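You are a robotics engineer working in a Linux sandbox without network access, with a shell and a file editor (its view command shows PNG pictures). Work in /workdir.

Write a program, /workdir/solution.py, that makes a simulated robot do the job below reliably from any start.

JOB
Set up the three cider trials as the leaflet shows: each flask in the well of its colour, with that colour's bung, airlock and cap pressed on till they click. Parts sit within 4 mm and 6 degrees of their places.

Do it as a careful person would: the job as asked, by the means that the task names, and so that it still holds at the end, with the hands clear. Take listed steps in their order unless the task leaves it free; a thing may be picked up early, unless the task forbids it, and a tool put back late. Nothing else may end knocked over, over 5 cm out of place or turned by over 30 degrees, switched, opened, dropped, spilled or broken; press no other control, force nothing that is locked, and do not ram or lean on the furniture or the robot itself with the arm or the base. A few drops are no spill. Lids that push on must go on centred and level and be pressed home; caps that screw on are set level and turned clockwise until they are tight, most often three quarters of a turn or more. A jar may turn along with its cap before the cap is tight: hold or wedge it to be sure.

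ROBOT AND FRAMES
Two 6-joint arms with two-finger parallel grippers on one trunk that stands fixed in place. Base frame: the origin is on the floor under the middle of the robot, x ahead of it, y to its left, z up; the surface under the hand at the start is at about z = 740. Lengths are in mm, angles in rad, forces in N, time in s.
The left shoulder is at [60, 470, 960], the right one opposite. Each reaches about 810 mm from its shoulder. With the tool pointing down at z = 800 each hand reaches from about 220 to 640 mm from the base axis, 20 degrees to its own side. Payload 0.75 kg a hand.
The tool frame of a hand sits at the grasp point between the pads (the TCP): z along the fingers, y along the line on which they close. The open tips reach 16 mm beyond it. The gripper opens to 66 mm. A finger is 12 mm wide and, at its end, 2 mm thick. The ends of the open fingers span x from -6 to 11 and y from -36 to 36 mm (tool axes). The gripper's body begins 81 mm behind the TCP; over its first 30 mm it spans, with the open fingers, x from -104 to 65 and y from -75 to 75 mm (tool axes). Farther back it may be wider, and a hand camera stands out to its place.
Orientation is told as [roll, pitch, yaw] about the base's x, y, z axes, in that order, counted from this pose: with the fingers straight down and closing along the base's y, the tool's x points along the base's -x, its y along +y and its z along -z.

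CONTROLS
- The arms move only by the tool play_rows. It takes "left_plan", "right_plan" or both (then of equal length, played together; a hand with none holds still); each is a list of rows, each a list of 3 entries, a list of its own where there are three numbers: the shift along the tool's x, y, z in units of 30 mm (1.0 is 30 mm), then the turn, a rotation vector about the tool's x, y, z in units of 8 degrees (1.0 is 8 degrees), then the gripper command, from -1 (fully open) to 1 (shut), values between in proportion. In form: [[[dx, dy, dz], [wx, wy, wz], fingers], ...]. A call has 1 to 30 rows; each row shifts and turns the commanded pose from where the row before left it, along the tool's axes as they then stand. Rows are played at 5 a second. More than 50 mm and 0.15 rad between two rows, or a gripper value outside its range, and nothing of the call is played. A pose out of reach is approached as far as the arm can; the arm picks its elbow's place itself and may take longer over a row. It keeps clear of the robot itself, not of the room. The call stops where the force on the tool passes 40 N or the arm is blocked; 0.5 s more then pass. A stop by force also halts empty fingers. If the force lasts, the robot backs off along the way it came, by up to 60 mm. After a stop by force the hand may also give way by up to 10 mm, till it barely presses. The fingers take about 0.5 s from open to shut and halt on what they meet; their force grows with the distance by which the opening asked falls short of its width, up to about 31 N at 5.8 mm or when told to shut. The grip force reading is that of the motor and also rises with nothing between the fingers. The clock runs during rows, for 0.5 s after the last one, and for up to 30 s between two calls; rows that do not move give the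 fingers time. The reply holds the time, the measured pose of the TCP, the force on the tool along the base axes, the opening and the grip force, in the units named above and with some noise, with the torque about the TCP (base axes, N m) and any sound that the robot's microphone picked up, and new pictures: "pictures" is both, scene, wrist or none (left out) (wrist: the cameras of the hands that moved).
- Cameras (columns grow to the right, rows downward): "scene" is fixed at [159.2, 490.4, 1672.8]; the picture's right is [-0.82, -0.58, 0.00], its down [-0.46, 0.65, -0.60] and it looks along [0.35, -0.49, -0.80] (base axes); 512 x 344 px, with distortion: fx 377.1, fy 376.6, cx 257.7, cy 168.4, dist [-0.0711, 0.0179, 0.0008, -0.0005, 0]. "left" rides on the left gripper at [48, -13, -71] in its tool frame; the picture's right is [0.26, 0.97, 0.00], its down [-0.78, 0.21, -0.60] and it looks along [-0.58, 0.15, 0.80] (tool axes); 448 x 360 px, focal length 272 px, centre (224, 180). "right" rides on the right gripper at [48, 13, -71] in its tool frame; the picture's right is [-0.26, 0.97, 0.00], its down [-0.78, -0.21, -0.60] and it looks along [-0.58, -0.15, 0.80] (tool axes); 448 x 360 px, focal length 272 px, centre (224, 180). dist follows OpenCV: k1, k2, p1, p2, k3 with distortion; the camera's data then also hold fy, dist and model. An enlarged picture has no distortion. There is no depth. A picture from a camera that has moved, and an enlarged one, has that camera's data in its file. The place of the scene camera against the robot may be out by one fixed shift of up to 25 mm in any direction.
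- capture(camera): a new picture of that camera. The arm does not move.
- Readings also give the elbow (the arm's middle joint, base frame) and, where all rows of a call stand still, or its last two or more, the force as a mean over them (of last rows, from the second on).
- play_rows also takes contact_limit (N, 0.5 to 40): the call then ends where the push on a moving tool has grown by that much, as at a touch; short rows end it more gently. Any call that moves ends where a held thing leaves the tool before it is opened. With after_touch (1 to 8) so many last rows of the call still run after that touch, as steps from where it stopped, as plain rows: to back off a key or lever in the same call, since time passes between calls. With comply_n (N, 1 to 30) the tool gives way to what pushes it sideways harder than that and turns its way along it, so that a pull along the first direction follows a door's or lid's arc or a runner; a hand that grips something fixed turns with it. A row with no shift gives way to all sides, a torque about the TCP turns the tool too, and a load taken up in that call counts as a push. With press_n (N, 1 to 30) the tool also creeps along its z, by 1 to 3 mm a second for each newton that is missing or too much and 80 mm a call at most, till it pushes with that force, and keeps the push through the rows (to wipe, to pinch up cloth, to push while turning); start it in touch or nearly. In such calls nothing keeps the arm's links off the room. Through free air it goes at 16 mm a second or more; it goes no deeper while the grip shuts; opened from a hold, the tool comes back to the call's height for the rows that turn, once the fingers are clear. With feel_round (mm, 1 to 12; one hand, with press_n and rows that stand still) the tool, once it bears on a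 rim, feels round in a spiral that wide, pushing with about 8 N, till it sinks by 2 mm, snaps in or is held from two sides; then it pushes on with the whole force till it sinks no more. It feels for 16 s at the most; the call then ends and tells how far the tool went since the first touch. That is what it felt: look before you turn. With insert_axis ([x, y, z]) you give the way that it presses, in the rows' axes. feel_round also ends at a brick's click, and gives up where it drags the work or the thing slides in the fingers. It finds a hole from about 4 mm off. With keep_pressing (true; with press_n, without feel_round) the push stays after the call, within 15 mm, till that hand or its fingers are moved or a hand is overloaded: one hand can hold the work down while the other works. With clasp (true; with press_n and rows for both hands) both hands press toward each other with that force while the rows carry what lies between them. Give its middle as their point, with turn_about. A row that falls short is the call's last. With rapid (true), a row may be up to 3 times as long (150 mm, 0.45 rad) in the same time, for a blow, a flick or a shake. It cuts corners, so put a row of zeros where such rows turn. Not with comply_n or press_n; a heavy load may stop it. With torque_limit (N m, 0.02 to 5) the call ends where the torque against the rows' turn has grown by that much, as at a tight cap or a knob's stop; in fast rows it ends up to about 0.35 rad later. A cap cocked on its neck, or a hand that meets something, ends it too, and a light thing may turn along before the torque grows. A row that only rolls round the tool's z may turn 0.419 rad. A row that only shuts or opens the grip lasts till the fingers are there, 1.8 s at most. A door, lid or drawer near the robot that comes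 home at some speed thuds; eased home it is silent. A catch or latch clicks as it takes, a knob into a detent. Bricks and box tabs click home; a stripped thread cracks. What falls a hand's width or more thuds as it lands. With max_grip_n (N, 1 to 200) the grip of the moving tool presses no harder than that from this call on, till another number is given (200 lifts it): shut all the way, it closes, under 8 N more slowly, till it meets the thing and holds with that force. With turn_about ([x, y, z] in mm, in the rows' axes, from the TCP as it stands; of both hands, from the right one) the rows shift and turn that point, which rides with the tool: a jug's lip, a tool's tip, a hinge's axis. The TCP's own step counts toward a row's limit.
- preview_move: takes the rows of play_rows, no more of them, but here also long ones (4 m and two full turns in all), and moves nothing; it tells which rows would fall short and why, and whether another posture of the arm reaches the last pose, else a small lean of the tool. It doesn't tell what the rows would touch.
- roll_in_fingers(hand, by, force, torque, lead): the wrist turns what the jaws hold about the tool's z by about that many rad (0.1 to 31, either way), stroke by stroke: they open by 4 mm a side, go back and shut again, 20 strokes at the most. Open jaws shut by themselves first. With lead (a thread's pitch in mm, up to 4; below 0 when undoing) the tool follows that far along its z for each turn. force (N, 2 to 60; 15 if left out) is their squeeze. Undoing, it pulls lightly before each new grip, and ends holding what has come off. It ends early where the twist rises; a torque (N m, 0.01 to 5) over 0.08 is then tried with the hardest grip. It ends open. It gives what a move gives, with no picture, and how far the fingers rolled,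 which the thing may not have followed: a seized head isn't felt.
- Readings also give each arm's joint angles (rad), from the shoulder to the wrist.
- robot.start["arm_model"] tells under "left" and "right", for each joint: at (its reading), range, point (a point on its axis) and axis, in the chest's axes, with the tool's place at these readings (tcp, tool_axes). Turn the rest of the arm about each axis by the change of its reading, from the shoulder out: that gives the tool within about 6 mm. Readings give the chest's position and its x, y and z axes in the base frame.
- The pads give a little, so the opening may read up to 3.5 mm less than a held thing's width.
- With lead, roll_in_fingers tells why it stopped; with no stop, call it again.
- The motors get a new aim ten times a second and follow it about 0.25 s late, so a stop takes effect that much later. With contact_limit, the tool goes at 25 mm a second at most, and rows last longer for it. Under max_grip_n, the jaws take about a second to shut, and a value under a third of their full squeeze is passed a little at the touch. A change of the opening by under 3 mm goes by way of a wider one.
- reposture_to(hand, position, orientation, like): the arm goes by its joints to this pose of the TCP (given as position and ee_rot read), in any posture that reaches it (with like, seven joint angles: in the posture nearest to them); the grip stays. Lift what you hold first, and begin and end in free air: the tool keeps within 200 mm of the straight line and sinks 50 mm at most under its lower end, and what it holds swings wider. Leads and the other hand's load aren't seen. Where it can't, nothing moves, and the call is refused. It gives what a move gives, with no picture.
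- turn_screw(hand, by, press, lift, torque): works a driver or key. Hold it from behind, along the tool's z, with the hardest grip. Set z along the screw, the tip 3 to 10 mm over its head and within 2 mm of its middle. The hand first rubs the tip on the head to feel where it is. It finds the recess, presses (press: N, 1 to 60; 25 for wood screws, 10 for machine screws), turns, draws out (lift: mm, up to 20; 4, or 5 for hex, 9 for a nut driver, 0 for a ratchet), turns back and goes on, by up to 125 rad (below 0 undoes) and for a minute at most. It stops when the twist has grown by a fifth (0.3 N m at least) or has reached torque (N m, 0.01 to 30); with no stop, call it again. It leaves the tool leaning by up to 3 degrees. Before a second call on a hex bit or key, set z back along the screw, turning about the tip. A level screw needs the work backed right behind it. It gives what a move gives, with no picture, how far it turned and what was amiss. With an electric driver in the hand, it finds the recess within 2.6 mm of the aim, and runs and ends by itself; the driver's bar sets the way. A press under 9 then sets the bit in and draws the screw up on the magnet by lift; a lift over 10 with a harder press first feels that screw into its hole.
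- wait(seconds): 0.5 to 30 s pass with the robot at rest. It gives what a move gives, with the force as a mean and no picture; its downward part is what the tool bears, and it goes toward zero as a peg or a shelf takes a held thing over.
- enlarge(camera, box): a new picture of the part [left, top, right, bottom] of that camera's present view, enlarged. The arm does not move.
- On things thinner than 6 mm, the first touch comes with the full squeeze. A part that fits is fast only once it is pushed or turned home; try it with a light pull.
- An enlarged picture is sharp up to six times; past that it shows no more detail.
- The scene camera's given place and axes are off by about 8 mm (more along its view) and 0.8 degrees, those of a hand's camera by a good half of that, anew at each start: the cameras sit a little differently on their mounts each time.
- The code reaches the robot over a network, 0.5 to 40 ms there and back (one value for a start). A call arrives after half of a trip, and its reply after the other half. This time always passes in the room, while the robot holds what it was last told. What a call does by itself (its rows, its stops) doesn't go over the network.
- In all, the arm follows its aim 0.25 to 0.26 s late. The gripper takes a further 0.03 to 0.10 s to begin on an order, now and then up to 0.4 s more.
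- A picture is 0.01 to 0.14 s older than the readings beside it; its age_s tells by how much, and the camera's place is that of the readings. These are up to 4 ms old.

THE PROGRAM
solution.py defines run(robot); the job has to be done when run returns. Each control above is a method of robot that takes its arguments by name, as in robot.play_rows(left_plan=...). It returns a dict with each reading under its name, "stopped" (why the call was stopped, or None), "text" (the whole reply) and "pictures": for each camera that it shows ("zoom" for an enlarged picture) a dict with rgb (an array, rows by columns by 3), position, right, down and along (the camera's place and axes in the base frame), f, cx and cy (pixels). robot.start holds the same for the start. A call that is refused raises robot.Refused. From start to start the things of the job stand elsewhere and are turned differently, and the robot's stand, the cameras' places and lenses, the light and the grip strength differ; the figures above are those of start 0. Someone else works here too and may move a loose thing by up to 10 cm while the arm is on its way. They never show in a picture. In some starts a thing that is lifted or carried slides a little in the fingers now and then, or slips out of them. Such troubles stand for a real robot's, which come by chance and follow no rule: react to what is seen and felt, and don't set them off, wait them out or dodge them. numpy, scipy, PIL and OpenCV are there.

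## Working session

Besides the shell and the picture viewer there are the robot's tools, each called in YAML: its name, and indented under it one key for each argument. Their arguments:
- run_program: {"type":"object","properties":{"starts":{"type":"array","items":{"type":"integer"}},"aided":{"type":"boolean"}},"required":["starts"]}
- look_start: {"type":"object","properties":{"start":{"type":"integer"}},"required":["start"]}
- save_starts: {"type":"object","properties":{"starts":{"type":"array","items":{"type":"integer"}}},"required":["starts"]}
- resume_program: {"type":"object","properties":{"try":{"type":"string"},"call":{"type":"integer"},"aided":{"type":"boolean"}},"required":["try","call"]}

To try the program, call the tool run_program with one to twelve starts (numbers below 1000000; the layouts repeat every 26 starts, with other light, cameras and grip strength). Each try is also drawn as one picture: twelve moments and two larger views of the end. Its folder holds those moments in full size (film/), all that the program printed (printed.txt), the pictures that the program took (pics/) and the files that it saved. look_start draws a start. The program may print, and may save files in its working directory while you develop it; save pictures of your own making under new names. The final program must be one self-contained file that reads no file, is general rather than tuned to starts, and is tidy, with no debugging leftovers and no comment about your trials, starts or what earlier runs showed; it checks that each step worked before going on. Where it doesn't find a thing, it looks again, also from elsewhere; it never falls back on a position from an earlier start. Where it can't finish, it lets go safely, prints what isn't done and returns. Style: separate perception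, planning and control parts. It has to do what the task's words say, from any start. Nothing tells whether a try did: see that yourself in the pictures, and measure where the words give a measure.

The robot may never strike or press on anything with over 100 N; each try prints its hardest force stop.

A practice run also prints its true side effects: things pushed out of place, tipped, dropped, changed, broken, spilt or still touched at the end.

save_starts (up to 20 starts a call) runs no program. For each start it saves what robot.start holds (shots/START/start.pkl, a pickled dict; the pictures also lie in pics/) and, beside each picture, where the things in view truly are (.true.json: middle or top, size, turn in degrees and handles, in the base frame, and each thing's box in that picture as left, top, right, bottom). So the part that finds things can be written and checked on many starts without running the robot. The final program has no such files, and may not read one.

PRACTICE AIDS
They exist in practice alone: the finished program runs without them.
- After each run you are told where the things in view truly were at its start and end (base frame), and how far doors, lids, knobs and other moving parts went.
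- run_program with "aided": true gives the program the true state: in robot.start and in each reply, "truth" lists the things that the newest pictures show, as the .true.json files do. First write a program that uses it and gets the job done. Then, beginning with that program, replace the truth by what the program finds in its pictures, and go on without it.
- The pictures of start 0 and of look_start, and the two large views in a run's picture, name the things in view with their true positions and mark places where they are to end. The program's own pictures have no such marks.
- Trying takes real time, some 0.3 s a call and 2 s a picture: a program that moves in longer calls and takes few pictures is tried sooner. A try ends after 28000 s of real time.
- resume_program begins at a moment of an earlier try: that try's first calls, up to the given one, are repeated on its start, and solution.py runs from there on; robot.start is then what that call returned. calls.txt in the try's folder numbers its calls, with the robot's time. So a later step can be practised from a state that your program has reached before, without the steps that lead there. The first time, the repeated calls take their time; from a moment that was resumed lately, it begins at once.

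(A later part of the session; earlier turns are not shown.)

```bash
                rows.append(self.row(piece[:3, 3], rotation_vector(piece)))
            before = after
        return rows, lag

    def play(self, rows, **options):
        return self.robots.call("play_rows", **{f"{self.hand}_plan": rows}, pictures="none", **options)

    def follow(self, path, **options):
        """Plays a path of joint readings; gives the last reply."""
        rows, lag = self.rows_through(path)
        rows.append(self.row())
        for part in np.array_split(np.arange(len(rows)), -(-len(rows) // 30)):
            reply = self.play([rows[i] for i in part], **options)
            if reply["stopped"]:
                self.lag = np.zeros(6)
                return reply
        self.lag = np.clip(lag + path[-1] - self.q, -self.FRICTION, self.FRICTION)
        return reply

    def paced(self, corners, pace):
        """Points along a joint-space polyline, at most pace mm apart, eased in and out."""
        fine = np.vstack([corners[0]] + [np.linspace(a, b, 13)[1:] for a, b in zip(corners, corners[1:])])
        poses = [self.kinematics.forward(q) for q in fine]
        steps = [inverse(a) @ b for a, b in zip(poses, poses[1:])]
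        effort = np.cumsum([0] + [max(norm(step[:3, 3]), 300 * norm(rotation_vector(step)), 1e-6) for step in steps])
        count = int(effort[-1] / pace) + 1
        speed = np.convolve(np.ones(count), np.ones(3 if count > 2 else 1))
        stations = np.cumsum(speed) / speed.sum() * effort[-1]
        return np.column_stack([np.interp(stations, effort, joint) for joint in fine.T])

    def readings_for(self, poses):
        readings = [self.model.reading_for(pose, self.world.load(self.hand)) for pose in poses]
        if any(q is None for q in readings):
            raise Setback(f"the {self.hand} hand cannot reach that far")
        return readings

    def travel(self, postures, pace=40, **options):
        """Goes by the joints through the true postures."""
        readings = self.readings_for([self.kinematics.forward(q) for q in postures])
        return self.follow(self.paced([self.q] + readings, pace), **options)

    def slide(self, goal, pace=20, **options):
        """Goes straight to a true pose."""
        start = self.model.tool()
        count = int(norm(goal[:3, 3] - start[:3, 3]) / 25) + 1
        readings = self.readings_for([blend(start, goal, (i + 1) / count) for i in range(count)])
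        return self.follow(self.paced([self.q] + readings, pace), **options)

    def settle(self, goal, within=1.0, tries=3):
        """Closes the last millimetres to a true pose; gives the distance that is left."""
        for attempt in range(tries + 1):
            off = inverse(goal) @ self.model.tool()
            error = max(norm(off[:3, 3]), 60 * norm(rotation_vector(off)))
            if error < within or attempt == tries or self.slide(goal)["stopped"]:
                return error

    def set_opening(self, opening, **options):
        self.fingers = float(np.clip(1 - 2 * opening / FULL_OPENING, -1, 1))
        return self.play([self.row()], **options)


class Setback(Exception):
    """A step did not work out; it may be tried again."""


class Robot:
    """The two arms and their cameras; every reply goes into the world model."""

    def __init__(self, robot, world):
        self.robot, self.world = robot, world
        self.arms = {hand: Arm(self, hand) for hand in HANDS}
        self.take(robot.start)

    def take(self, reply):
        for hand, arm in self.arms.items():
            if f"{hand}_position" in reply:
                arm.take(reply)

    def call(self, control, **arguments):
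        try:
            reply = getattr(self.robot, control)(**arguments)
        except self.robot.Refused as refusal:
            raise Setback(f"{control} was refused: {refusal}") from refusal
        self.take(reply)
        return reply

    def picture(self, hand, window=None):
        """A new picture of a hand's camera, or an enlarged one of a window of its view."""
        if window is None:
            data = self.call("capture", camera=hand)["pictures"][hand]
        else:
            data = self.call("enlarge", camera=hand, box=window)["pictures"]["zoom"]
        return Picture(hand, data, self.world.arms[hand].state, self.world.gains[hand])


EOF
cd ..; cat > dev/cover.py <<'EOF'
import sys,pickle
exec(''.join(open(f'src/{n}.py').read() for n in('a_geometry','b_perception','c_world','e_control')))
np.set_printoptions(suppress=True,precision=2,linewidth=200)
for s in (12,0):
  d=pickle.load(open(f'shots/{s}/start.pkl','rb')); w=World(d)
  for h in HANDS:
    k=w.arms[h].kinematics; q=k.from_reading(d[h+'_joint angles']); print(h,k.upper,k.fore,k.hand,k.crank,q,k.solve(read_pose(d,h)),k.forward(q)[:3,3],d[h+'_position'],k.gravity(q,0))
print(np.array([[*pickle.load(open(f'shots/{s}/start.pkl','rb'))['left_position'],*pickle.load(open(f'shots/{s}/start.pkl','rb'))['right_position']] for s in range(26)]).T.round())
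print(len(FINGER_SKIN),len(BODY_SKIN),{k:len(v.skin) for k,v in SHAPES.items()})
h='left'; arm=w.arms[h]; pic=Picture(h,d['pictures'][h],None)
G=np.array([(x,y,756.) for x in np.arange(220,790,20) for y in np.arange(-120,650,20)])
C=[]
for x in range(250,650,40):
 for y in range(0,620,60):
  for z in (1000,1060):
   for daz in (-60,-30,0,30,60):
    for tilt in (-15,0,15):
     az=azimuth_of([x-60,y-470])+daz*DEG; T=make_pose([x,y,z],leaning(az,tilt*DEG)); q=arm.kinematics.reachable(T)
     if q is None: continue
     cam=T@arm.mount(); ok=pic.contains(pic.project(cam,G),20)
     for s in hand_solids(T,66)[:4]: ok&=~s.hides(cam[:3,3],G,4)
     dist=np.linalg.norm(G-cam[:3,3],axis=1); C.append(((x,y,z,round(az/DEG),tilt),ok*np.clip((620-dist)/200,0,1)*((cam[2,3]-756)/dist>.55)))
cov=np.zeros(len(G))
for i in range(7):
    b=max(C,key=lambda c:(np.exp(-1.5*cov)-np.exp(-1.5*(cov+c[1]))).sum()); cov+=b[1]; print(b[0],(cov>.5).mean(),(cov>1.3).mean())
EOF
time python3 dev/cover.py
```

```text
left 305.8378001490332 300.02241582921766 199.78173089649619 0.19591021879807358 [0.62 0.03 1.64 0.   1.49 0.62] [0.62 0.03 1.64 0.   1.49 0.62] [ 354.12  681.83 1026.75] [354.4, 681.4, 1026.7] [ 0.    4.64  3.35 -0.   -0.02  0.  ]
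right 305.8116086743601 299.97163199209353 199.74098227454456 0.19594583139737115 [0.7  0.12 1.49 0.   1.55 0.7 ] [0.7  0.12 1.49 0.   1.55 0.7 ] [ 357.27 -217.05 1038.82] [357.4, -217.4, 1039.2] [ 0.    5.13  3.37  0.   -0.01  0.  ]
left 305.7892738472034 300.0402306358265 199.73945529113652 0.19576229326491087 [-0.88  0.17  1.42 -0.    1.57 -0.88] [-0.88  0.17  1.42  0.    1.57 -0.88] [ 317.25  156.69 1039.3 ] [317.5, 156.6, 1039.0] [ 0.    5.41  3.37 -0.   -0.01  0.  ]
right 305.8727513198912 300.00726657866136 199.7517208937135 0.19573106377945532 [0.9  0.26 1.38 0.   1.52 0.9 ] [ 0.9   0.26  1.38 -0.    1.52  0.9 ] [ 326.52 -132.79 1011.28] [326.6, -132.8, 1011.8] [ 0.    5.89  3.36 -0.   -0.02  0.  ]
[[ 318.  309.  271.  314.  365.  326.  275.  376.  373.  302.  424.  408.  354.  282.  351.  391.  338.  366.  410.  344.  386.  362.  328.  303.  346.  351.]
 [ 157.  172.  104.  338.  204.  137.   93.  182.  267.  186.  302.  322.  681.   65.  229.  341.  102.  303.  287.  354.  255.  258.  132.  183.   73.  285.]
 [1039. 1056. 1064. 1046. 1041. 1012. 1060.  980. 1084. 1079. 1009. 1049. 1027. 1075. 1033. 1064.  979. 1015. 1008. 1051. 1011.  995. 1018. 1078. 1022. 1035.]
 [ 327.  391.  390.  349.  397.  381.  317.  334.  347.  349.  348.  333.  357.  362.  280.  351.  322.  346.  328.  349.  276.  286.  336.  284.  369.  351.]
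 [-133. -143. -147.  -38. -126. -168. -156. -116.  -53.  -42.  -49. -114. -217. -210.  -69.    4. -145.  -59. -128.  -37.  -84.  -34. -106.  -48. -195.   -0.]
 [1012.  958.  958. 1000.  957.  958. 1054.  992.  956.  956.  956.  986. 1039. 1056. 1084.  956. 1016.  956.  996.  997. 1081. 1043. 1024. 1039. 1027.  956.]]
164 385 {'flask': 320, 'bung': 100, 'airlock': 145, 'cap': 58, 'well': 1, 'stand': 186}
(370, 240, 1060, -37, -15) 0.33421750663129973 0.0
(410, 360, 1060, 13, -15) 0.5269672855879752 0.129973474801061
(290, 0, 1000, -4, -15) 0.7073386383731212 0.2413793103448276
(410, 540, 1000, -19, -15) 0.8187444739168878 0.36074270557029176
(370, 120, 1060, 12, -15) 0.8921308576480991 0.5287356321839081
(530, 120, 1000, -37, 15) 0.9513704686118479 0.6259946949602122
(290, 540, 1060, -13, -15) 0.969053934571176 0.7338638373121131
real	0m3.906s
user	0m3.736s
sys	0m0.171s
```

```bash
cd /workdir; ls; ls src dev runs; wc -l src/*; cat src/a_geometry.py
```

```text
dev
pics
runs
shots
solution.py
src
start0
dev:
a.png
ba0.py
base.py
colstat.py
cover.py
e1.py
e2.py
fitfinger.py
fitflask.py
fitshape.py
fitshape2.py
fric.py
fric2.py
fric3.py
g.png
grip.py
kin0.py
lay.py
m.png
m0.png
m1.png
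m2.png
mont.py
montage.py
poses5.pkl
vis0.py

runs:
002_start1
004_start14
005_start0
006_start0

src:
a_geometry.py
b_perception.py
c_world.py
e_control.py
  309 src/a_geometry.py
  328 src/b_perception.py
  347 src/c_world.py
  147 src/e_control.py
 1131 total
"""Sets up the three cider trials: flasks into their wells, then bungs, airlocks and caps.

The parts of this file, in order:
  geometry    poses, convex solids, the shapes of the things and of the hand, arm kinematics
  perception  outlines found in the hand cameras' pictures, and a filter that estimates from
              them where the things are and how far the arms' readings are off
  planning    grasps, places to set a thing down, viewpoints and collision-free paths
  control     arm moves with friction fed forward, grips and presses
  job         the leaflet's steps, each one checked before the next

Lengths are in mm, angles in rad, forces in N. A pose is a 4 x 4 matrix.
"""
import itertools
from dataclasses import dataclass, field

import cv2
import numpy as np
from scipy import ndimage
from scipy.spatial import ConvexHull
from scipy.spatial.transform import Rotation

# ======================================================================================
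# Geometry
# ======================================================================================

DEG = np.pi / 180
UP = np.array([0.0, 0.0, 1.0])
TABLE = 740.0
TABLE_AREA = ((190.0, 860.0), (-720.0, 720.0))
HANDS = ("left", "right")
SIDE = {"left": 1, "right": -1}
COLOURS = ("green", "red", "blue")
FINGERS_DOWN = np.diag([-1.0, 1.0, -1.0])
FULL_OPENING = 66.0


def other(hand):
    return HANDS[1 - HANDS.index(hand)]


def norm(vector):
    return float(np.linalg.norm(vector))


def rotation(vector):
    return cv2.Rodrigues(np.asarray(vector, float))[0]


def rotation_vector(matrix):
    return Rotation.from_matrix(matrix[:3, :3]).as_rotvec()


def turn_x(angle):
    c, s = np.cos(angle), np.sin(angle)
    return np.array([[1, 0, 0], [0, c, -s], [0, s, c]])


def turn_y(angle):
    c, s = np.cos(angle), np.sin(angle)
    return np.array([[c, 0, s], [0, 1, 0], [-s, 0, c]])


def turn_z(angle):
    c, s = np.cos(angle), np.sin(angle)
    return np.array([[c, -s, 0], [s, c, 0], [0, 0, 1]])


def make_pose(position, axes=np.eye(3)):
    pose = np.eye(4)
    pose[:3, :3], pose[:3, 3] = axes, position
    return pose


def inverse(pose):
    return make_pose(-pose[:3, :3].T @ pose[:3, 3], pose[:3, :3].T)


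def transform(pose, points):
    return points @ pose[:3, :3].T + pose[:3, 3]


def shifted(pose, shift):
    return make_pose(pose[:3, 3] + shift, pose[:3, :3])


def blend(start, end, share):
    turn = rotation(share * rotation_vector(end @ inverse(start)))
    return make_pose(start[:3, 3] + share * (end[:3, 3] - start[:3, 3]), turn @ start[:3, :3])


def angle_between(a, b):
    return float(np.arctan2(norm(np.cross(a, b)), a @ b))


def shortest_turn(a, b):
    """The rotation that takes direction a to direction b."""
    axis = np.cross(a, b)
    return rotation(axis / max(norm(axis), 1e-9) * angle_between(a, b))


def leaning(azimuth, tilt):
    """Tool axes with the fingers leaning from straight down towards the azimuth."""
    return turn_z(azimuth) @ turn_y(-tilt) @ FINGERS_DOWN


def lying(azimuth):
    """Axes of a thing on its side: z level towards the azimuth, y up."""
    along = np.array([np.cos(azimuth), np.sin(azimuth), 0.0])
    return np.stack([np.cross(UP, along), UP, along], axis=1)


def azimuth_of(vector):
    return float(np.arctan2(vector[1], vector[0]))


def circle(radius, z, count):
    angles = np.linspace(0, 2 * np.pi, count, endpoint=False)
    return np.stack([radius * np.cos(angles), radius * np.sin(angles), np.full(count, z)], axis=1)


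def revolved(profile, count=16):
    return np.vstack([circle(radius, z, count) for radius, z in profile])


def box(xs, ys, zs):
    return np.array(list(itertools.product(xs, ys, zs)), float)


class Solid:
    """A convex body, given by its corners."""

    def __init__(self, corners, planes=None):
        if planes is None:
            planes = np.unique(ConvexHull(corners).equations.round(5), axis=0)
        self.corners, self.planes = corners, planes
        self.centre = corners.mean(axis=0)
        self.radius = np.linalg.norm(corners - self.centre, axis=1).max()

    def at(self, pose):
        normals = self.planes[:, :3] @ pose[:3, :3].T
        offsets = self.planes[:, 3] - normals @ pose[:3, 3]
        return Solid(transform(pose, self.corners), np.column_stack([normals, offsets]))

    def distance(self, points):
        return (points @ self.planes[:, :3].T + self.planes[:, 3]).max(axis=1)

    def hides(self, eye, points, margin):
        """Which lines of sight pass through the body grown by the margin."""
        start = self.planes[:, :3] @ eye + self.planes[:, 3] - margin
        slope = (points - eye) @ self.planes[:, :3].T
        crossing = -start / np.where(np.abs(slope) < 1e-9, 1e-9, slope)
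        enter = np.where(slope < 0, crossing, 0).max(axis=1)
        leave = np.where(slope >= 0, crossing, 1).min(axis=1)
        return np.maximum(enter, 0) < np.minimum(leave, 1)

    def surface(self, spacing):
        """Points spread over the faces, about the given distance apart."""
        points = [self.corners]
        for a, b, c in self.corners[ConvexHull(self.corners).simplices]:
            steps = int(np.ceil(max(norm(a - b), norm(b - c), norm(c - a)) / spacing * 2))
            points += [[a + (b - a) * i / steps + (c - a) * j / steps]
                       for i in range(steps + 1) for j in range(steps + 1 - i)]
        points = np.vstack(points)
        _, first = np.unique(np.round(points / spacing), axis=0, return_index=True)
        return points[np.union1d(first, np.arange(len(self.corners)))]


class Shape:
    """A kind of thing, with z along its axis from its foot: its body and its coloured parts."""

    def __init__(self, body, marks=(), height=0.0, width=0.0, mass=0.0):
        self.body = [Solid(corners) for corners in body]
        self.marks = list(marks)
        self.height, self.width, self.mass = height, width, mass
        self.skin = np.vstack([solid.surface(12) for solid in self.body] or [np.zeros((1, 3))])


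PLUG, HEAD = [(10.5, 0), (12.4, 6), (12.4, 15)], [(17, 15), (17, 28), (16, 29)]
STEM, COLLAR = [(3, 0), (3.8, 4), (3.8, 14)], [(7.8, 14), (7.8, 30)]
CUP = [(8, 30), (16, 34.5), (16, 76)]
LID = [(19.5, 0), (19.5, 14.5), (18.5, 16)]
BELLY, NECK = [(40, 0), (40, 80), (18, 98)], [(18, 98), (18, 130)]
BAND_RADIUS, BAND_HEIGHTS = 40.2, (35.0, 60.0)
RING_RADII = (44.3, 50.4)
BLOCK = box((-26, 26), (-10, 10), (-85, 85))
RACK_HEIGHT, RACK_REACH, WELL_DEPTH = 32.5, 58.0, 26.5

SHAPES = {
    "flask": Shape([revolved(BELLY), revolved(NECK)],
                   [revolved([(BAND_RADIUS, z) for z in BAND_HEIGHTS], 36)], 130, 36, 0.4),
    "bung": Shape([revolved(PLUG), revolved(HEAD)],
                  [revolved(PLUG, 36), revolved(HEAD, 36)], 29, 34, 0.02),
    "airlock": Shape([revolved(STEM), revolved(COLLAR), revolved(CUP)],
                     [revolved(STEM, 24), revolved(COLLAR, 24)], 76, 32, 0.02),
    "cap": Shape([revolved(LID)], [revolved(LID, 36)], 16, 39, 0.01),
    "well": Shape([], [circle(RING_RADII[1], 0, 36)]),
    "stand": Shape([BLOCK], [BLOCK]),
}
STACK = ("flask", "bung", "airlock", "cap")
REST_HEIGHT = {"flask": 0, "bung": 0, "airlock": 16, "cap": 0, "well": RACK_HEIGHT, "stand": 10}
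LYING_KINDS = ("airlock", "stand")

# The hand in its tool frame. A finger is given from its pad outwards, along +y.
TIP_Z, TIP_X = 14.7, (-0.3, 9.1)
FINGER_END = np.array([(x, y, TIP_Z) for x in TIP_X for y in (-0.35, 2.6)]
                      + [(-12.6, 2.6, -24), (20.5, 2.6, -24), (-12.6, 17.3, -24), (17.5, 17.3, -24)])
FINGER_ROOT = np.vstack([FINGER_END[4:], box((-29, 31), (3, 28), (-50, -58)),
                         box((-24, 24), (3, 26), (-80,))])
FINGER = [Solid(FINGER_END), Solid(FINGER_ROOT)]
HAND_BODY = [Solid(corners) for corners in (
    box((-25, 25), (-75, 75), (-102, -80)),
    box((-28, 28), (-26, 26), (-225, -102)),
    np.vstack([box((-104, -70), (-25, 25), (-135, -104)), box((-60, -25), (-25, 25), (-146, -120))]),
    np.vstack([box((44, 68), (-27, 27), (-82,)), box((56,), (-27, 27), (-94, -70)),
               box((25,), (-10, 10), (-98, -88))]))]
FINGER_SKIN = np.vstack([FINGER[0].surface(6), FINGER[1].surface(14)])
BODY_SKIN = np.vstack([solid.surface(16) for solid in HAND_BODY])
FOREARM_RADIUS = 38.0


def finger_frames(opening):
    """The frames of the two fingers in the tool frame; the second one is mirrored."""
    return [make_pose([0, side * opening / 2, 0], np.diag([1.0, side, 1.0])) for side in (1, -1)]


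def hand_solids(tool, opening):
    fingers = [solid.at(tool @ frame) for frame in finger_frames(opening) for solid in FINGER]
    return fingers + [solid.at(tool) for solid in HAND_BODY]


def hand_skin(opening):
    return np.vstack([transform(frame, FINGER_SKIN) for frame in finger_frames(opening)] + [BODY_SKIN])


class Kinematics:
    """One arm. Joints: waist, shoulder, elbow, forearm roll, wrist pitch, wrist roll."""

    TOOL_AXES = np.array([[0.0, 0, 1], [0, 1, 0], [-1, 0, 0]])
    JOINTS = [0, 1, 3, 4, 5, 6]
    LEAST_WRIST_BEND = 0.22
    LEAST_ELBOW_BEND = 0.24

    def __init__(self, model, chest):
        points = np.array(model["point"]) + chest
        self.shoulder = points[1]
        upper_arm = points[3] - points[1]
        self.upper, self.fore = norm(upper_arm), norm(points[5] - points[3])
        self.hand = norm(np.array(model["tcp"]) + chest - points[5])
        mirror = np.sign(model["axis"][0][2])
        self.signs = np.array([mirror, 1, 1, mirror, 1, mirror])
        waist, shoulder = self.from_reading(model["at"])[:2]
        self.crank = np.arctan2(upper_arm @ turn_z(waist)[:, 0], upper_arm[2]) - shoulder
        ranges = np.sort(np.array(model["range"])[self.JOINTS] * self.signs[:, None], axis=1)
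        self.low, self.high = ranges[:, 0] + 0.1, ranges[:, 1] - 0.1
        self.low[2], self.low[4] = self.crank + self.LEAST_ELBOW_BEND, self.LEAST_WRIST_BEND

    def from_reading(self, angles):
        return np.array(angles)[self.JOINTS] * self.signs

    def links(self, q):
        """The elbow, the wrist, the forearm's axes and the tool's pose."""
        waist = turn_z(q[0])
        elbow = self.shoulder + waist @ turn_y(q[1] + self.crank)[:, 2] * self.upper
        forearm = waist @ turn_y(q[1] + q[2] - np.pi / 2)
        wrist = elbow + forearm[:, 0] * self.fore
        axes = forearm @ turn_x(q[3]) @ turn_y(q[4]) @ turn_x(q[5]) @ self.TOOL_AXES
        return elbow, wrist, forearm, make_pose(wrist + axes[:, 2] * self.hand, axes)

    def forward(self, q):
        return self.links(q)[3]

    def solve(self, tool):
        """Joint angles with the elbow up and the wrist bent down, or None if too far."""
        to_wrist = tool[:3, 3] - tool[:3, 2] * self.hand - self.shoulder
        span = norm(to_wrist)
        if not 100 < span < self.upper + self.fore:
            return None
        bend = np.arccos((span ** 2 - self.upper ** 2 - self.fore ** 2) / (2 * self.upper * self.fore))
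        lift = np.arctan2(self.fore * np.sin(bend), self.upper + self.fore * np.cos(bend))
        waist, elbow = azimuth_of(to_wrist), bend + self.crank
        shoulder = np.arccos(to_wrist[2] / span) - lift - self.crank
        m = (turn_z(waist) @ turn_y(shoulder + elbow - np.pi / 2)).T @ tool[:3, :3] @ self.TOOL_AXES.T
        return np.array([waist, shoulder, elbow, np.arctan2(m[1, 0], -m[2, 0]),
                         np.arccos(np.clip(m[0, 0], -1, 1)), np.arctan2(m[0, 1], m[0, 2])])

    def reachable(self, tool):
        """Joint angles that keep clear of the joints' ends and of singular postures, or None."""
        q = self.solve(tool)
        return q if q is not None and np.all((q >= self.low) & (q <= self.high)) else None

    def gravity(self, q, load):
        """Rough torques (N m) of the arm's weight and of a load (kg) about the joints."""
        elbow, wrist, forearm, tool = self.links(q)
        masses = [(0.8, (self.shoulder + elbow) / 2), (0.7, (elbow + wrist) / 2),
                  (0.8, tool[:3, 3] - 120 * tool[:3, 2]), (load, tool[:3, 3])]
        joints = [(forearm[:, 1], self.shoulder, 0), (forearm[:, 1], elbow, 1),
                  (forearm[:, 0], wrist, 2), (forearm @ turn_x(q[3])[:, 1], wrist, 2)]
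        torques = np.zeros(6)
        for j, (axis, pivot, first) in enumerate(joints, start=1):
            lever = sum(mass * (centre - pivot) for mass, centre in masses[first:])
            torques[j] = 9.81e-3 * (lever[0] * axis[1] - lever[1] * axis[0])
        return torques

    def forearm_solid(self, q):
        elbow, _, forearm, _ = self.links(q)
        sides = (-FOREARM_RADIUS, FOREARM_RADIUS)
        return Solid(transform(make_pose(elbow, forearm), box((-40, self.fore), sides, sides)))
```

```bash
cd /workdir; cat src/b_perception.py
```

```text
# ======================================================================================
# Perception
# ======================================================================================

class Picture:
    """A hand camera's picture, sorted into colours, with the arm's state when it was taken."""

    def __init__(self, hand, data, state, gains=1.0):
        self.hand, self.state, self.rgb = hand, state, data["rgb"]
        self.focal, self.centre = data["f"], np.array([data["cx"], data["cy"]])
        self.size = np.array(self.rgb.shape[1::-1])
        smooth = cv2.GaussianBlur((self.rgb * (gains / np.float32(255))).astype(np.float32), (0, 0), 0.6)
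        hue, saturation, self.value = cv2.split(cv2.cvtColor(smooth, cv2.COLOR_RGB2HSV))
        r, g, b = cv2.split(smooth)
        lit = self.value > 0.1
        self.masks = {"red": lit & ((hue < 13) | (hue > 340)) & (saturation > 0.38),
                      "green": lit & (hue > 80) & (hue < 165) & (saturation > 0.22),
                      "blue": lit & (hue > 200) & (hue < 245) & (saturation > 0.36),
                      "wood": lit & (hue > 18) & (hue < 44) & (saturation > 0.26)}
        self.masks = {colour: mask.astype(np.uint8) for colour, mask in self.masks.items()}
        self.strength = {"red": r - 2 * g + b, "green": 2 * g - r - b,
                         "blue": b - (r + g) / 2, "wood": r - b}

    def project(self, camera, points):
        local = (points - camera[:3, 3]) @ camera[:3, :3]
        return self.centre + self.focal * local[..., :2] / np.maximum(local[..., 2:], 1.0)

    def rays(self, camera, pixels):
        flat = (np.atleast_2d(pixels) - self.centre) / self.focal
        return np.column_stack([flat, np.ones(len(flat))]) @ camera[:3, :3].T

    def on_plane(self, camera, pixel, z):
        """Where the pixel's ray meets the level plane, or None."""
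        ray = self.rays(camera, pixel)[0]
        length = (z - camera[2, 3]) / min(ray[2], -1e-6)
        return camera[:3, 3] + ray * length if 0 < length < 1200 else None

    def contains(self, pixels, border=3):
        return np.all((pixels > border) & (pixels < self.size - border), axis=-1)


def sample(image, pixels):
    return ndimage.map_coordinates(image, [pixels[..., 1] - 0.5, pixels[..., 0] - 0.5],
                                   order=1, mode="nearest", output=np.float32)


def white_balance(images):
    """Gains that make the table grey."""
    pixels = np.vstack([image[::4, ::4].reshape(-1, 3) for image in images]).astype(np.float32)
    top = pixels.max(axis=1)
    grey = np.median(pixels[(np.ptp(pixels, axis=1) < 0.25 * top) & (top > 80) & (top < 245)], axis=0)
    return np.nan_to_num(grey.mean() / grey, nan=1.0)


def find_edges(mask, strength, pixels, normals, reach):
    """How far along each outward normal the mask ends, and whether it does so within reach."""
    steps = np.arange(-reach - 2, reach + 2.01, 0.5)
    lines = pixels[:, None] + normals[:, None] * steps[None, :, None]
    inside = sample(mask, lines) > 0.5
    leaves = (inside[:, :-1] & ~inside[:, 1:])[:, 4:-4]
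    nearest = np.where(leaves, np.abs(steps[4:-5] + 0.25), np.inf).argmin(axis=1) + 4
    window = nearest[:, None] + np.arange(-4, 5)
    fall = np.take_along_axis(-np.diff(sample(strength, lines), axis=1), window, axis=1)
    weight = np.maximum(fall, 0) ** 2 + 1e-9
    return (weight * (steps[window] + 0.25)).sum(axis=1) / weight.sum(axis=1), leaves.any(axis=1)


def polygon_normals(polygon):
    """Outward normals of a convex polygon's sides."""
    sides = np.roll(polygon, -1, axis=0) - polygon
    normals = np.column_stack([sides[:, 1], -sides[:, 0]])
    normals /= np.linalg.norm(normals, axis=1, keepdims=True) + 1e-9
    return normals * np.sign((normals * (polygon - polygon.mean(axis=0))).sum())


def hull_order(pixels):
    return cv2.convexHull(pixels.astype(np.float32), returnPoints=False)[:, 0]


def covered(hull_pixels, pixels, margin):
    """Which pixels lie within the margin of the convex hull of the others."""
    polygon = hull_pixels[hull_order(hull_pixels)]
    normals = polygon_normals(polygon)
    return (pixels @ normals.T - (polygon * normals).sum(axis=1)).max(axis=1) < margin


def silhouette(sections, project):
    """Points on the outline of a union of convex sections, with its normals in the picture."""
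    images = [project(section) for section in sections]
    all_points, all_normals = [], []
    for section, image in zip(sections, images):
        order = hull_order(image)
        corners, polygon = section[order], image[order]
        lengths = np.linalg.norm(np.roll(polygon, -1, axis=0) - polygon, axis=1) + 1e-9
        run = np.concatenate([[0], np.cumsum(lengths)])
        stations = np.linspace(0, run[-1], int(np.clip(run[-1] / 2, 16, 64)), endpoint=False)
        side = np.searchsorted(run, stations, "right") - 1
        share = ((stations - run[side]) / lengths[side])[:, None]
        points = corners[side] * (1 - share) + np.roll(corners, -1, axis=0)[side] * share
        free = np.ones(len(points), bool)
        for neighbour in images:
            if neighbour is not image:
                free &= ~covered(neighbour, project(points), 0.7)
        all_points.append(points[free])
        all_normals.append(polygon_normals(polygon)[side][free])
    return np.vstack(all_points), np.vstack(all_normals)


def ring_outline(project):
    """Both edges of a well's painted ring."""
    inner, outer = (circle(radius, 0, 40) for radius in RING_RADII)
    normals = [polygon_normals(project(edge)) for edge in (inner, outer)]
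    normals = [n + np.roll(n, 1, axis=0) for n in normals]
    normals = np.vstack([-normals[0], normals[1]])
    return np.vstack([inner, outer]), normals / (np.linalg.norm(normals, axis=1, keepdims=True) + 1e-9)


def band_outline(project, eye):
    """The edges of that side of a flask's label which faces the eye."""
    half = np.arccos(min(BAND_RADIUS / max(norm(eye[:2]), 1.0), 0.99))
    low, high = BAND_HEIGHTS

    def on_band(angle, z):
        angle, z = np.broadcast_arrays(azimuth_of(eye) + angle, z)
        return np.column_stack([BAND_RADIUS * np.cos(angle), BAND_RADIUS * np.sin(angle), z])

    arc, post = np.linspace(-0.85, 0.85, 24) * half, np.linspace(low + 3, high - 3, 7)
    edges = [(on_band(arc, z), on_band(arc + 0.02, z), on_band(arc, (low + high) / 2)) for z in (low, high)]
    edges += [(on_band(a, post), on_band(a, post + 1), on_band(a * 0.7, post)) for a in (-half, half)]
    points, ahead, inward = (np.vstack(part) for part in zip(*edges))
    along = project(ahead) - project(points)
    normals = np.column_stack([along[:, 1], -along[:, 0]]) / (np.linalg.norm(along, axis=1)[:, None] + 1e-9)
    return points, normals * np.sign((normals * (project(points) - project(inward))).sum(axis=1))[:, None]


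@dataclass
class Scene:
    """What can keep a thing's outline from being seen: solids, and parts of its own colour."""
    solids: list
    same_colour: list = field(default_factory=list)


def outline(kind, pose, picture, camera, scene):
    """The outline of a thing's coloured parts: local points, normals, and which are in sight."""
    def project(local):
        return picture.project(camera, transform(pose, local))

    eye = transform(inverse(pose), camera[:3, 3])
    if kind == "well":
        points, normals = ring_outline(project)
    elif kind == "flask":
        points, normals = band_outline(project, eye)
    else:
        points, normals = silhouette(SHAPES[kind].marks, project)
    pixels, placed = project(points), transform(pose, points)
    in_sight = picture.contains(pixels) & ((placed - camera[:3, 3]) @ camera[:3, 2] > 20)
    if kind == "airlock":
        in_sight &= ~SHAPES[kind].body[-1].hides(eye, points, 0.3)
    ray = placed.mean(axis=0) - camera[:3, 3]
    spread = np.linalg.norm(points - points.mean(axis=0), axis=1).max()
    for solid in scene.solids:
        towards = solid.centre - camera[:3, 3]
        if norm(towards - ray * np.clip(towards @ ray / (ray @ ray), 0, 1)) < solid.radius + spread + 2:
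            in_sight &= ~solid.hides(camera[:3, 3], placed, 0.5)
    for mark in scene.same_colour:
        if np.all((mark - camera[:3, 3]) @ camera[:3, 2] > 20):
            in_sight &= ~covered(picture.project(camera, mark), pixels, 2.0)
    return points, normals, in_sight


def nudged(pose, change):
    """The pose shifted in its parent's frame and tipped about its own x and y."""
    return make_pose(pose[:3, 3] + change[:3], pose[:3, :3] @ rotation([change[3], change[4], 0]))


@dataclass
class Sighting:
    """A shape fitted to a picture, with the edges that bear it out."""
    kind: str
    colour: str
    pose: np.ndarray
    points: np.ndarray
    normals: np.ndarray
    edges: np.ndarray
    scale: float
    in_sight: float
    match: float

    @property
    def score(self):
        return self.match + 0.25 * self.in_sight


def fit_outline(kind, colour, guess, spread, reach, picture, camera, scene):
    """Moves the guess, within about its spread, till its outline lies on the picture's edges."""
    middle = transform(guess, SHAPES[kind].marks[-1].mean(axis=0))
    depth = (middle - camera[:3, 3]) @ camera[:3, 2]
    if depth < 40:
        return None
    scale = picture.focal / depth
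    mask = picture.masks[colour]
    if kind in ("flask", "stand"):
        mask = cv2.morphologyEx(mask, cv2.MORPH_CLOSE, np.ones((int(2 * scale) * 2 + 3,) * 2, np.uint8))
    tolerance = max(1.3, (1.6 if kind in ("flask", "stand") else 0.9) * scale)
    reaches = np.geomspace(max(reach * scale, 2 * tolerance), 1.5 * tolerance, 6)
    change = np.zeros(5)
    for step, span in enumerate([*reaches, tolerance]):
        pose = nudged(guess, change)
        points, normals, in_sight = outline(kind, pose, picture, camera, scene)
        if in_sight.sum() < 8:
            return None
        points, normals = points[in_sight], normals[in_sight]
        pixels = picture.project(camera, transform(pose, points))
        offsets, found = find_edges(mask, picture.strength[colour], pixels, normals, span)
        if found.sum() < 8:
            return None
        if step == len(reaches):
            break
        slopes = np.column_stack([
            ((picture.project(camera, transform(nudged(guess, change + d), points)) - pixels)
             * normals).sum(axis=1) / d.sum() for d in np.diag([0.1, 0.1, 0.1, 1e-3, 1e-3])])
        weights = found / (1 + (offsets / (0.5 * span)) ** 2) * 24 / len(points) / (0.2 * span) ** 2
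        normal = slopes.T @ (slopes * weights[:, None]) + np.diag(spread ** -2.0)
        change += np.linalg.solve(normal, slopes.T @ (weights * offsets) - change / spread ** 2)
    found &= np.abs(offsets) < tolerance
    edges = pixels + normals * offsets[:, None]
    return Sighting(kind, colour, pose, points[found], normals[found], edges[found],
                    scale, float(in_sight.mean()), float(found.mean()))


def top_has_hole(sighting, picture, camera):
    """Whether the middle of a round part's top is darker than the rest of it; None if unclear."""
    height = SHAPES[sighting.kind].height
    if angle_between(sighting.pose[:3, 2], camera[:3, 3] - sighting.pose[:3, 3]) > 68 * DEG:
        return None
    middle, rim = (sample(picture.value, picture.project(camera, transform(sighting.pose, ring)))
                   for ring in (revolved([(1, height), (3, height)]), circle(11, height, 16)))
    return bool(np.percentile(middle, 25) < 0.8 * np.median(rim))


def resting_pose(kind, position, azimuth=0.0):
    axes = lying(azimuth) if kind in LYING_KINDS else np.eye(3)
    return make_pose([position[0], position[1], TABLE + REST_HEIGHT[kind]], axes)


def resting_spread(kind, across, height, tilt):
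    return np.array([across, across, height, tilt, 0.5 if kind in LYING_KINDS else tilt])


def on_table(position):
    return all(low < value < high for value, (low, high) in zip(position, TABLE_AREA))


def template_guesses(kind, mask, picture, camera):
    """Places where the mask, seen from above, looks most like a well's ring or like the stand."""
    cell = 3.0
    xs, ys = (np.arange(low, high, cell) for low, high in TABLE_AREA)
    z = TABLE + REST_HEIGHT[kind] + (7 if kind == "stand" else 0)
    grid = np.stack(np.meshgrid(xs, ys, [z], indexing="ij"), axis=-1)[:, :, 0]
    pixels = picture.project(camera, grid)
    above = sample(mask, pixels) * picture.contains(pixels)
    u, v = np.mgrid[-36:37, -36:37] * cell
    guesses = []
    for azimuth in np.arange(0, np.pi, 10 * DEG) if kind == "stand" else [0.0]:
        if kind == "stand":
            c, s = np.cos(azimuth), np.sin(azimuth)
            beyond = np.maximum(np.abs(u * c + v * s) - 85, np.abs(v * c - u * s) - 26)
        else:
            beyond = np.abs(np.hypot(u, v) - np.mean(RING_RADII)) - 4
        core, surround = beyond < 0, (beyond > 6) & (beyond < 18)
        response = cv2.filter2D(above, -1, (core / core.sum() - surround / surround.sum()).astype(np.float32))
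        i, j = np.unravel_index(response.argmax(), response.shape)
        guesses.append((response[i, j], resting_pose(kind, (xs[i], ys[j]), azimuth)))
    strength, pose = max(guesses, key=lambda guess: guess[0])
    return [pose] if strength > (0.5 if kind == "stand" else 0.15) else []


def blob_guesses(kind, mask, picture, camera):
    """Poses on the table in which a thing of this kind could explain a patch of the mask."""
    middle = {"flask": np.mean(BAND_HEIGHTS), "bung": 22, "airlock": 16, "cap": 11}[kind]
    least, most = {"flask": (200, 4000), "bung": (350, 3000), "airlock": (70, 2500), "cap": (350, 3000)}[kind]
    if kind == "flask":
        mask = cv2.morphologyEx(mask, cv2.MORPH_CLOSE, np.ones((5, 5), np.uint8))
    count, labels, stats, centroids = cv2.connectedComponentsWithStats(mask)
    guesses = []
    for label in np.nonzero(stats[1:, cv2.CC_STAT_AREA] >= 20)[0] + 1:
        spot = picture.on_plane(camera, centroids[label] + 0.5, TABLE + middle)
        if spot is None or not on_table(spot):
            continue
        scale = picture.focal / ((spot - camera[:3, 3]) @ camera[:3, 2])
        area = stats[label, cv2.CC_STAT_AREA] / scale ** 2
        if not least < area < most:
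            continue
        if kind == "flask":
            away = turn_z(azimuth_of(spot - camera[:3, 3]))
            guesses += [resting_pose(kind, spot + away @ [28, side, 0]) for side in (0, -15, 15)]
            continue
        depth = cv2.distanceTransform((labels == label).astype(np.uint8), cv2.DIST_L2, 5) / scale
        for _ in range(3):
            row, column = np.unravel_index(depth.argmax(), depth.shape)
            spot = picture.on_plane(camera, [column + 0.5, row + 0.5], TABLE + middle)
            if spot is None or depth.max() < (3 if kind == "airlock" else 9):
                break
            if kind != "airlock":
                guesses.append(resting_pose(kind, spot))
            elif depth.max() < 13:
                guesses += [resting_pose(kind, spot - 21 * lying(azimuth)[:, 2], azimuth)
                            for azimuth in np.arange(8) * np.pi / 4]
            cv2.circle(depth, (int(column), int(row)), int(max(24, 1.6 * depth.max()) * scale), 0, -1)
    return guesses


def finger_edges(darkest, picture, mount, reach):
    """Outline points of the open fingertips in the tool frame, their normals and their edges."""
    points, normals = [], []
    for frame in finger_frames(picture.state.opening):
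        tip, tip_normals = silhouette([transform(frame, FINGER_END)], lambda p: picture.project(mount, p))
        near_end = tip[:, 2] > -14
        points.append(tip[near_end])
        normals.append(tip_normals[near_end])
    points, normals = np.vstack(points), np.vstack(normals)
    pixels = picture.project(mount, points)
    level = cv2.threshold((darkest * 255).clip(0, 255).astype(np.uint8), 0, 255, cv2.THRESH_OTSU)[0] / 255
    offsets, found = find_edges((darkest < level).astype(np.uint8), -darkest, pixels, normals, reach)
    found &= picture.contains(pixels)
    return points[found], normals[found], (pixels + normals * offsets[:, None])[found]
```

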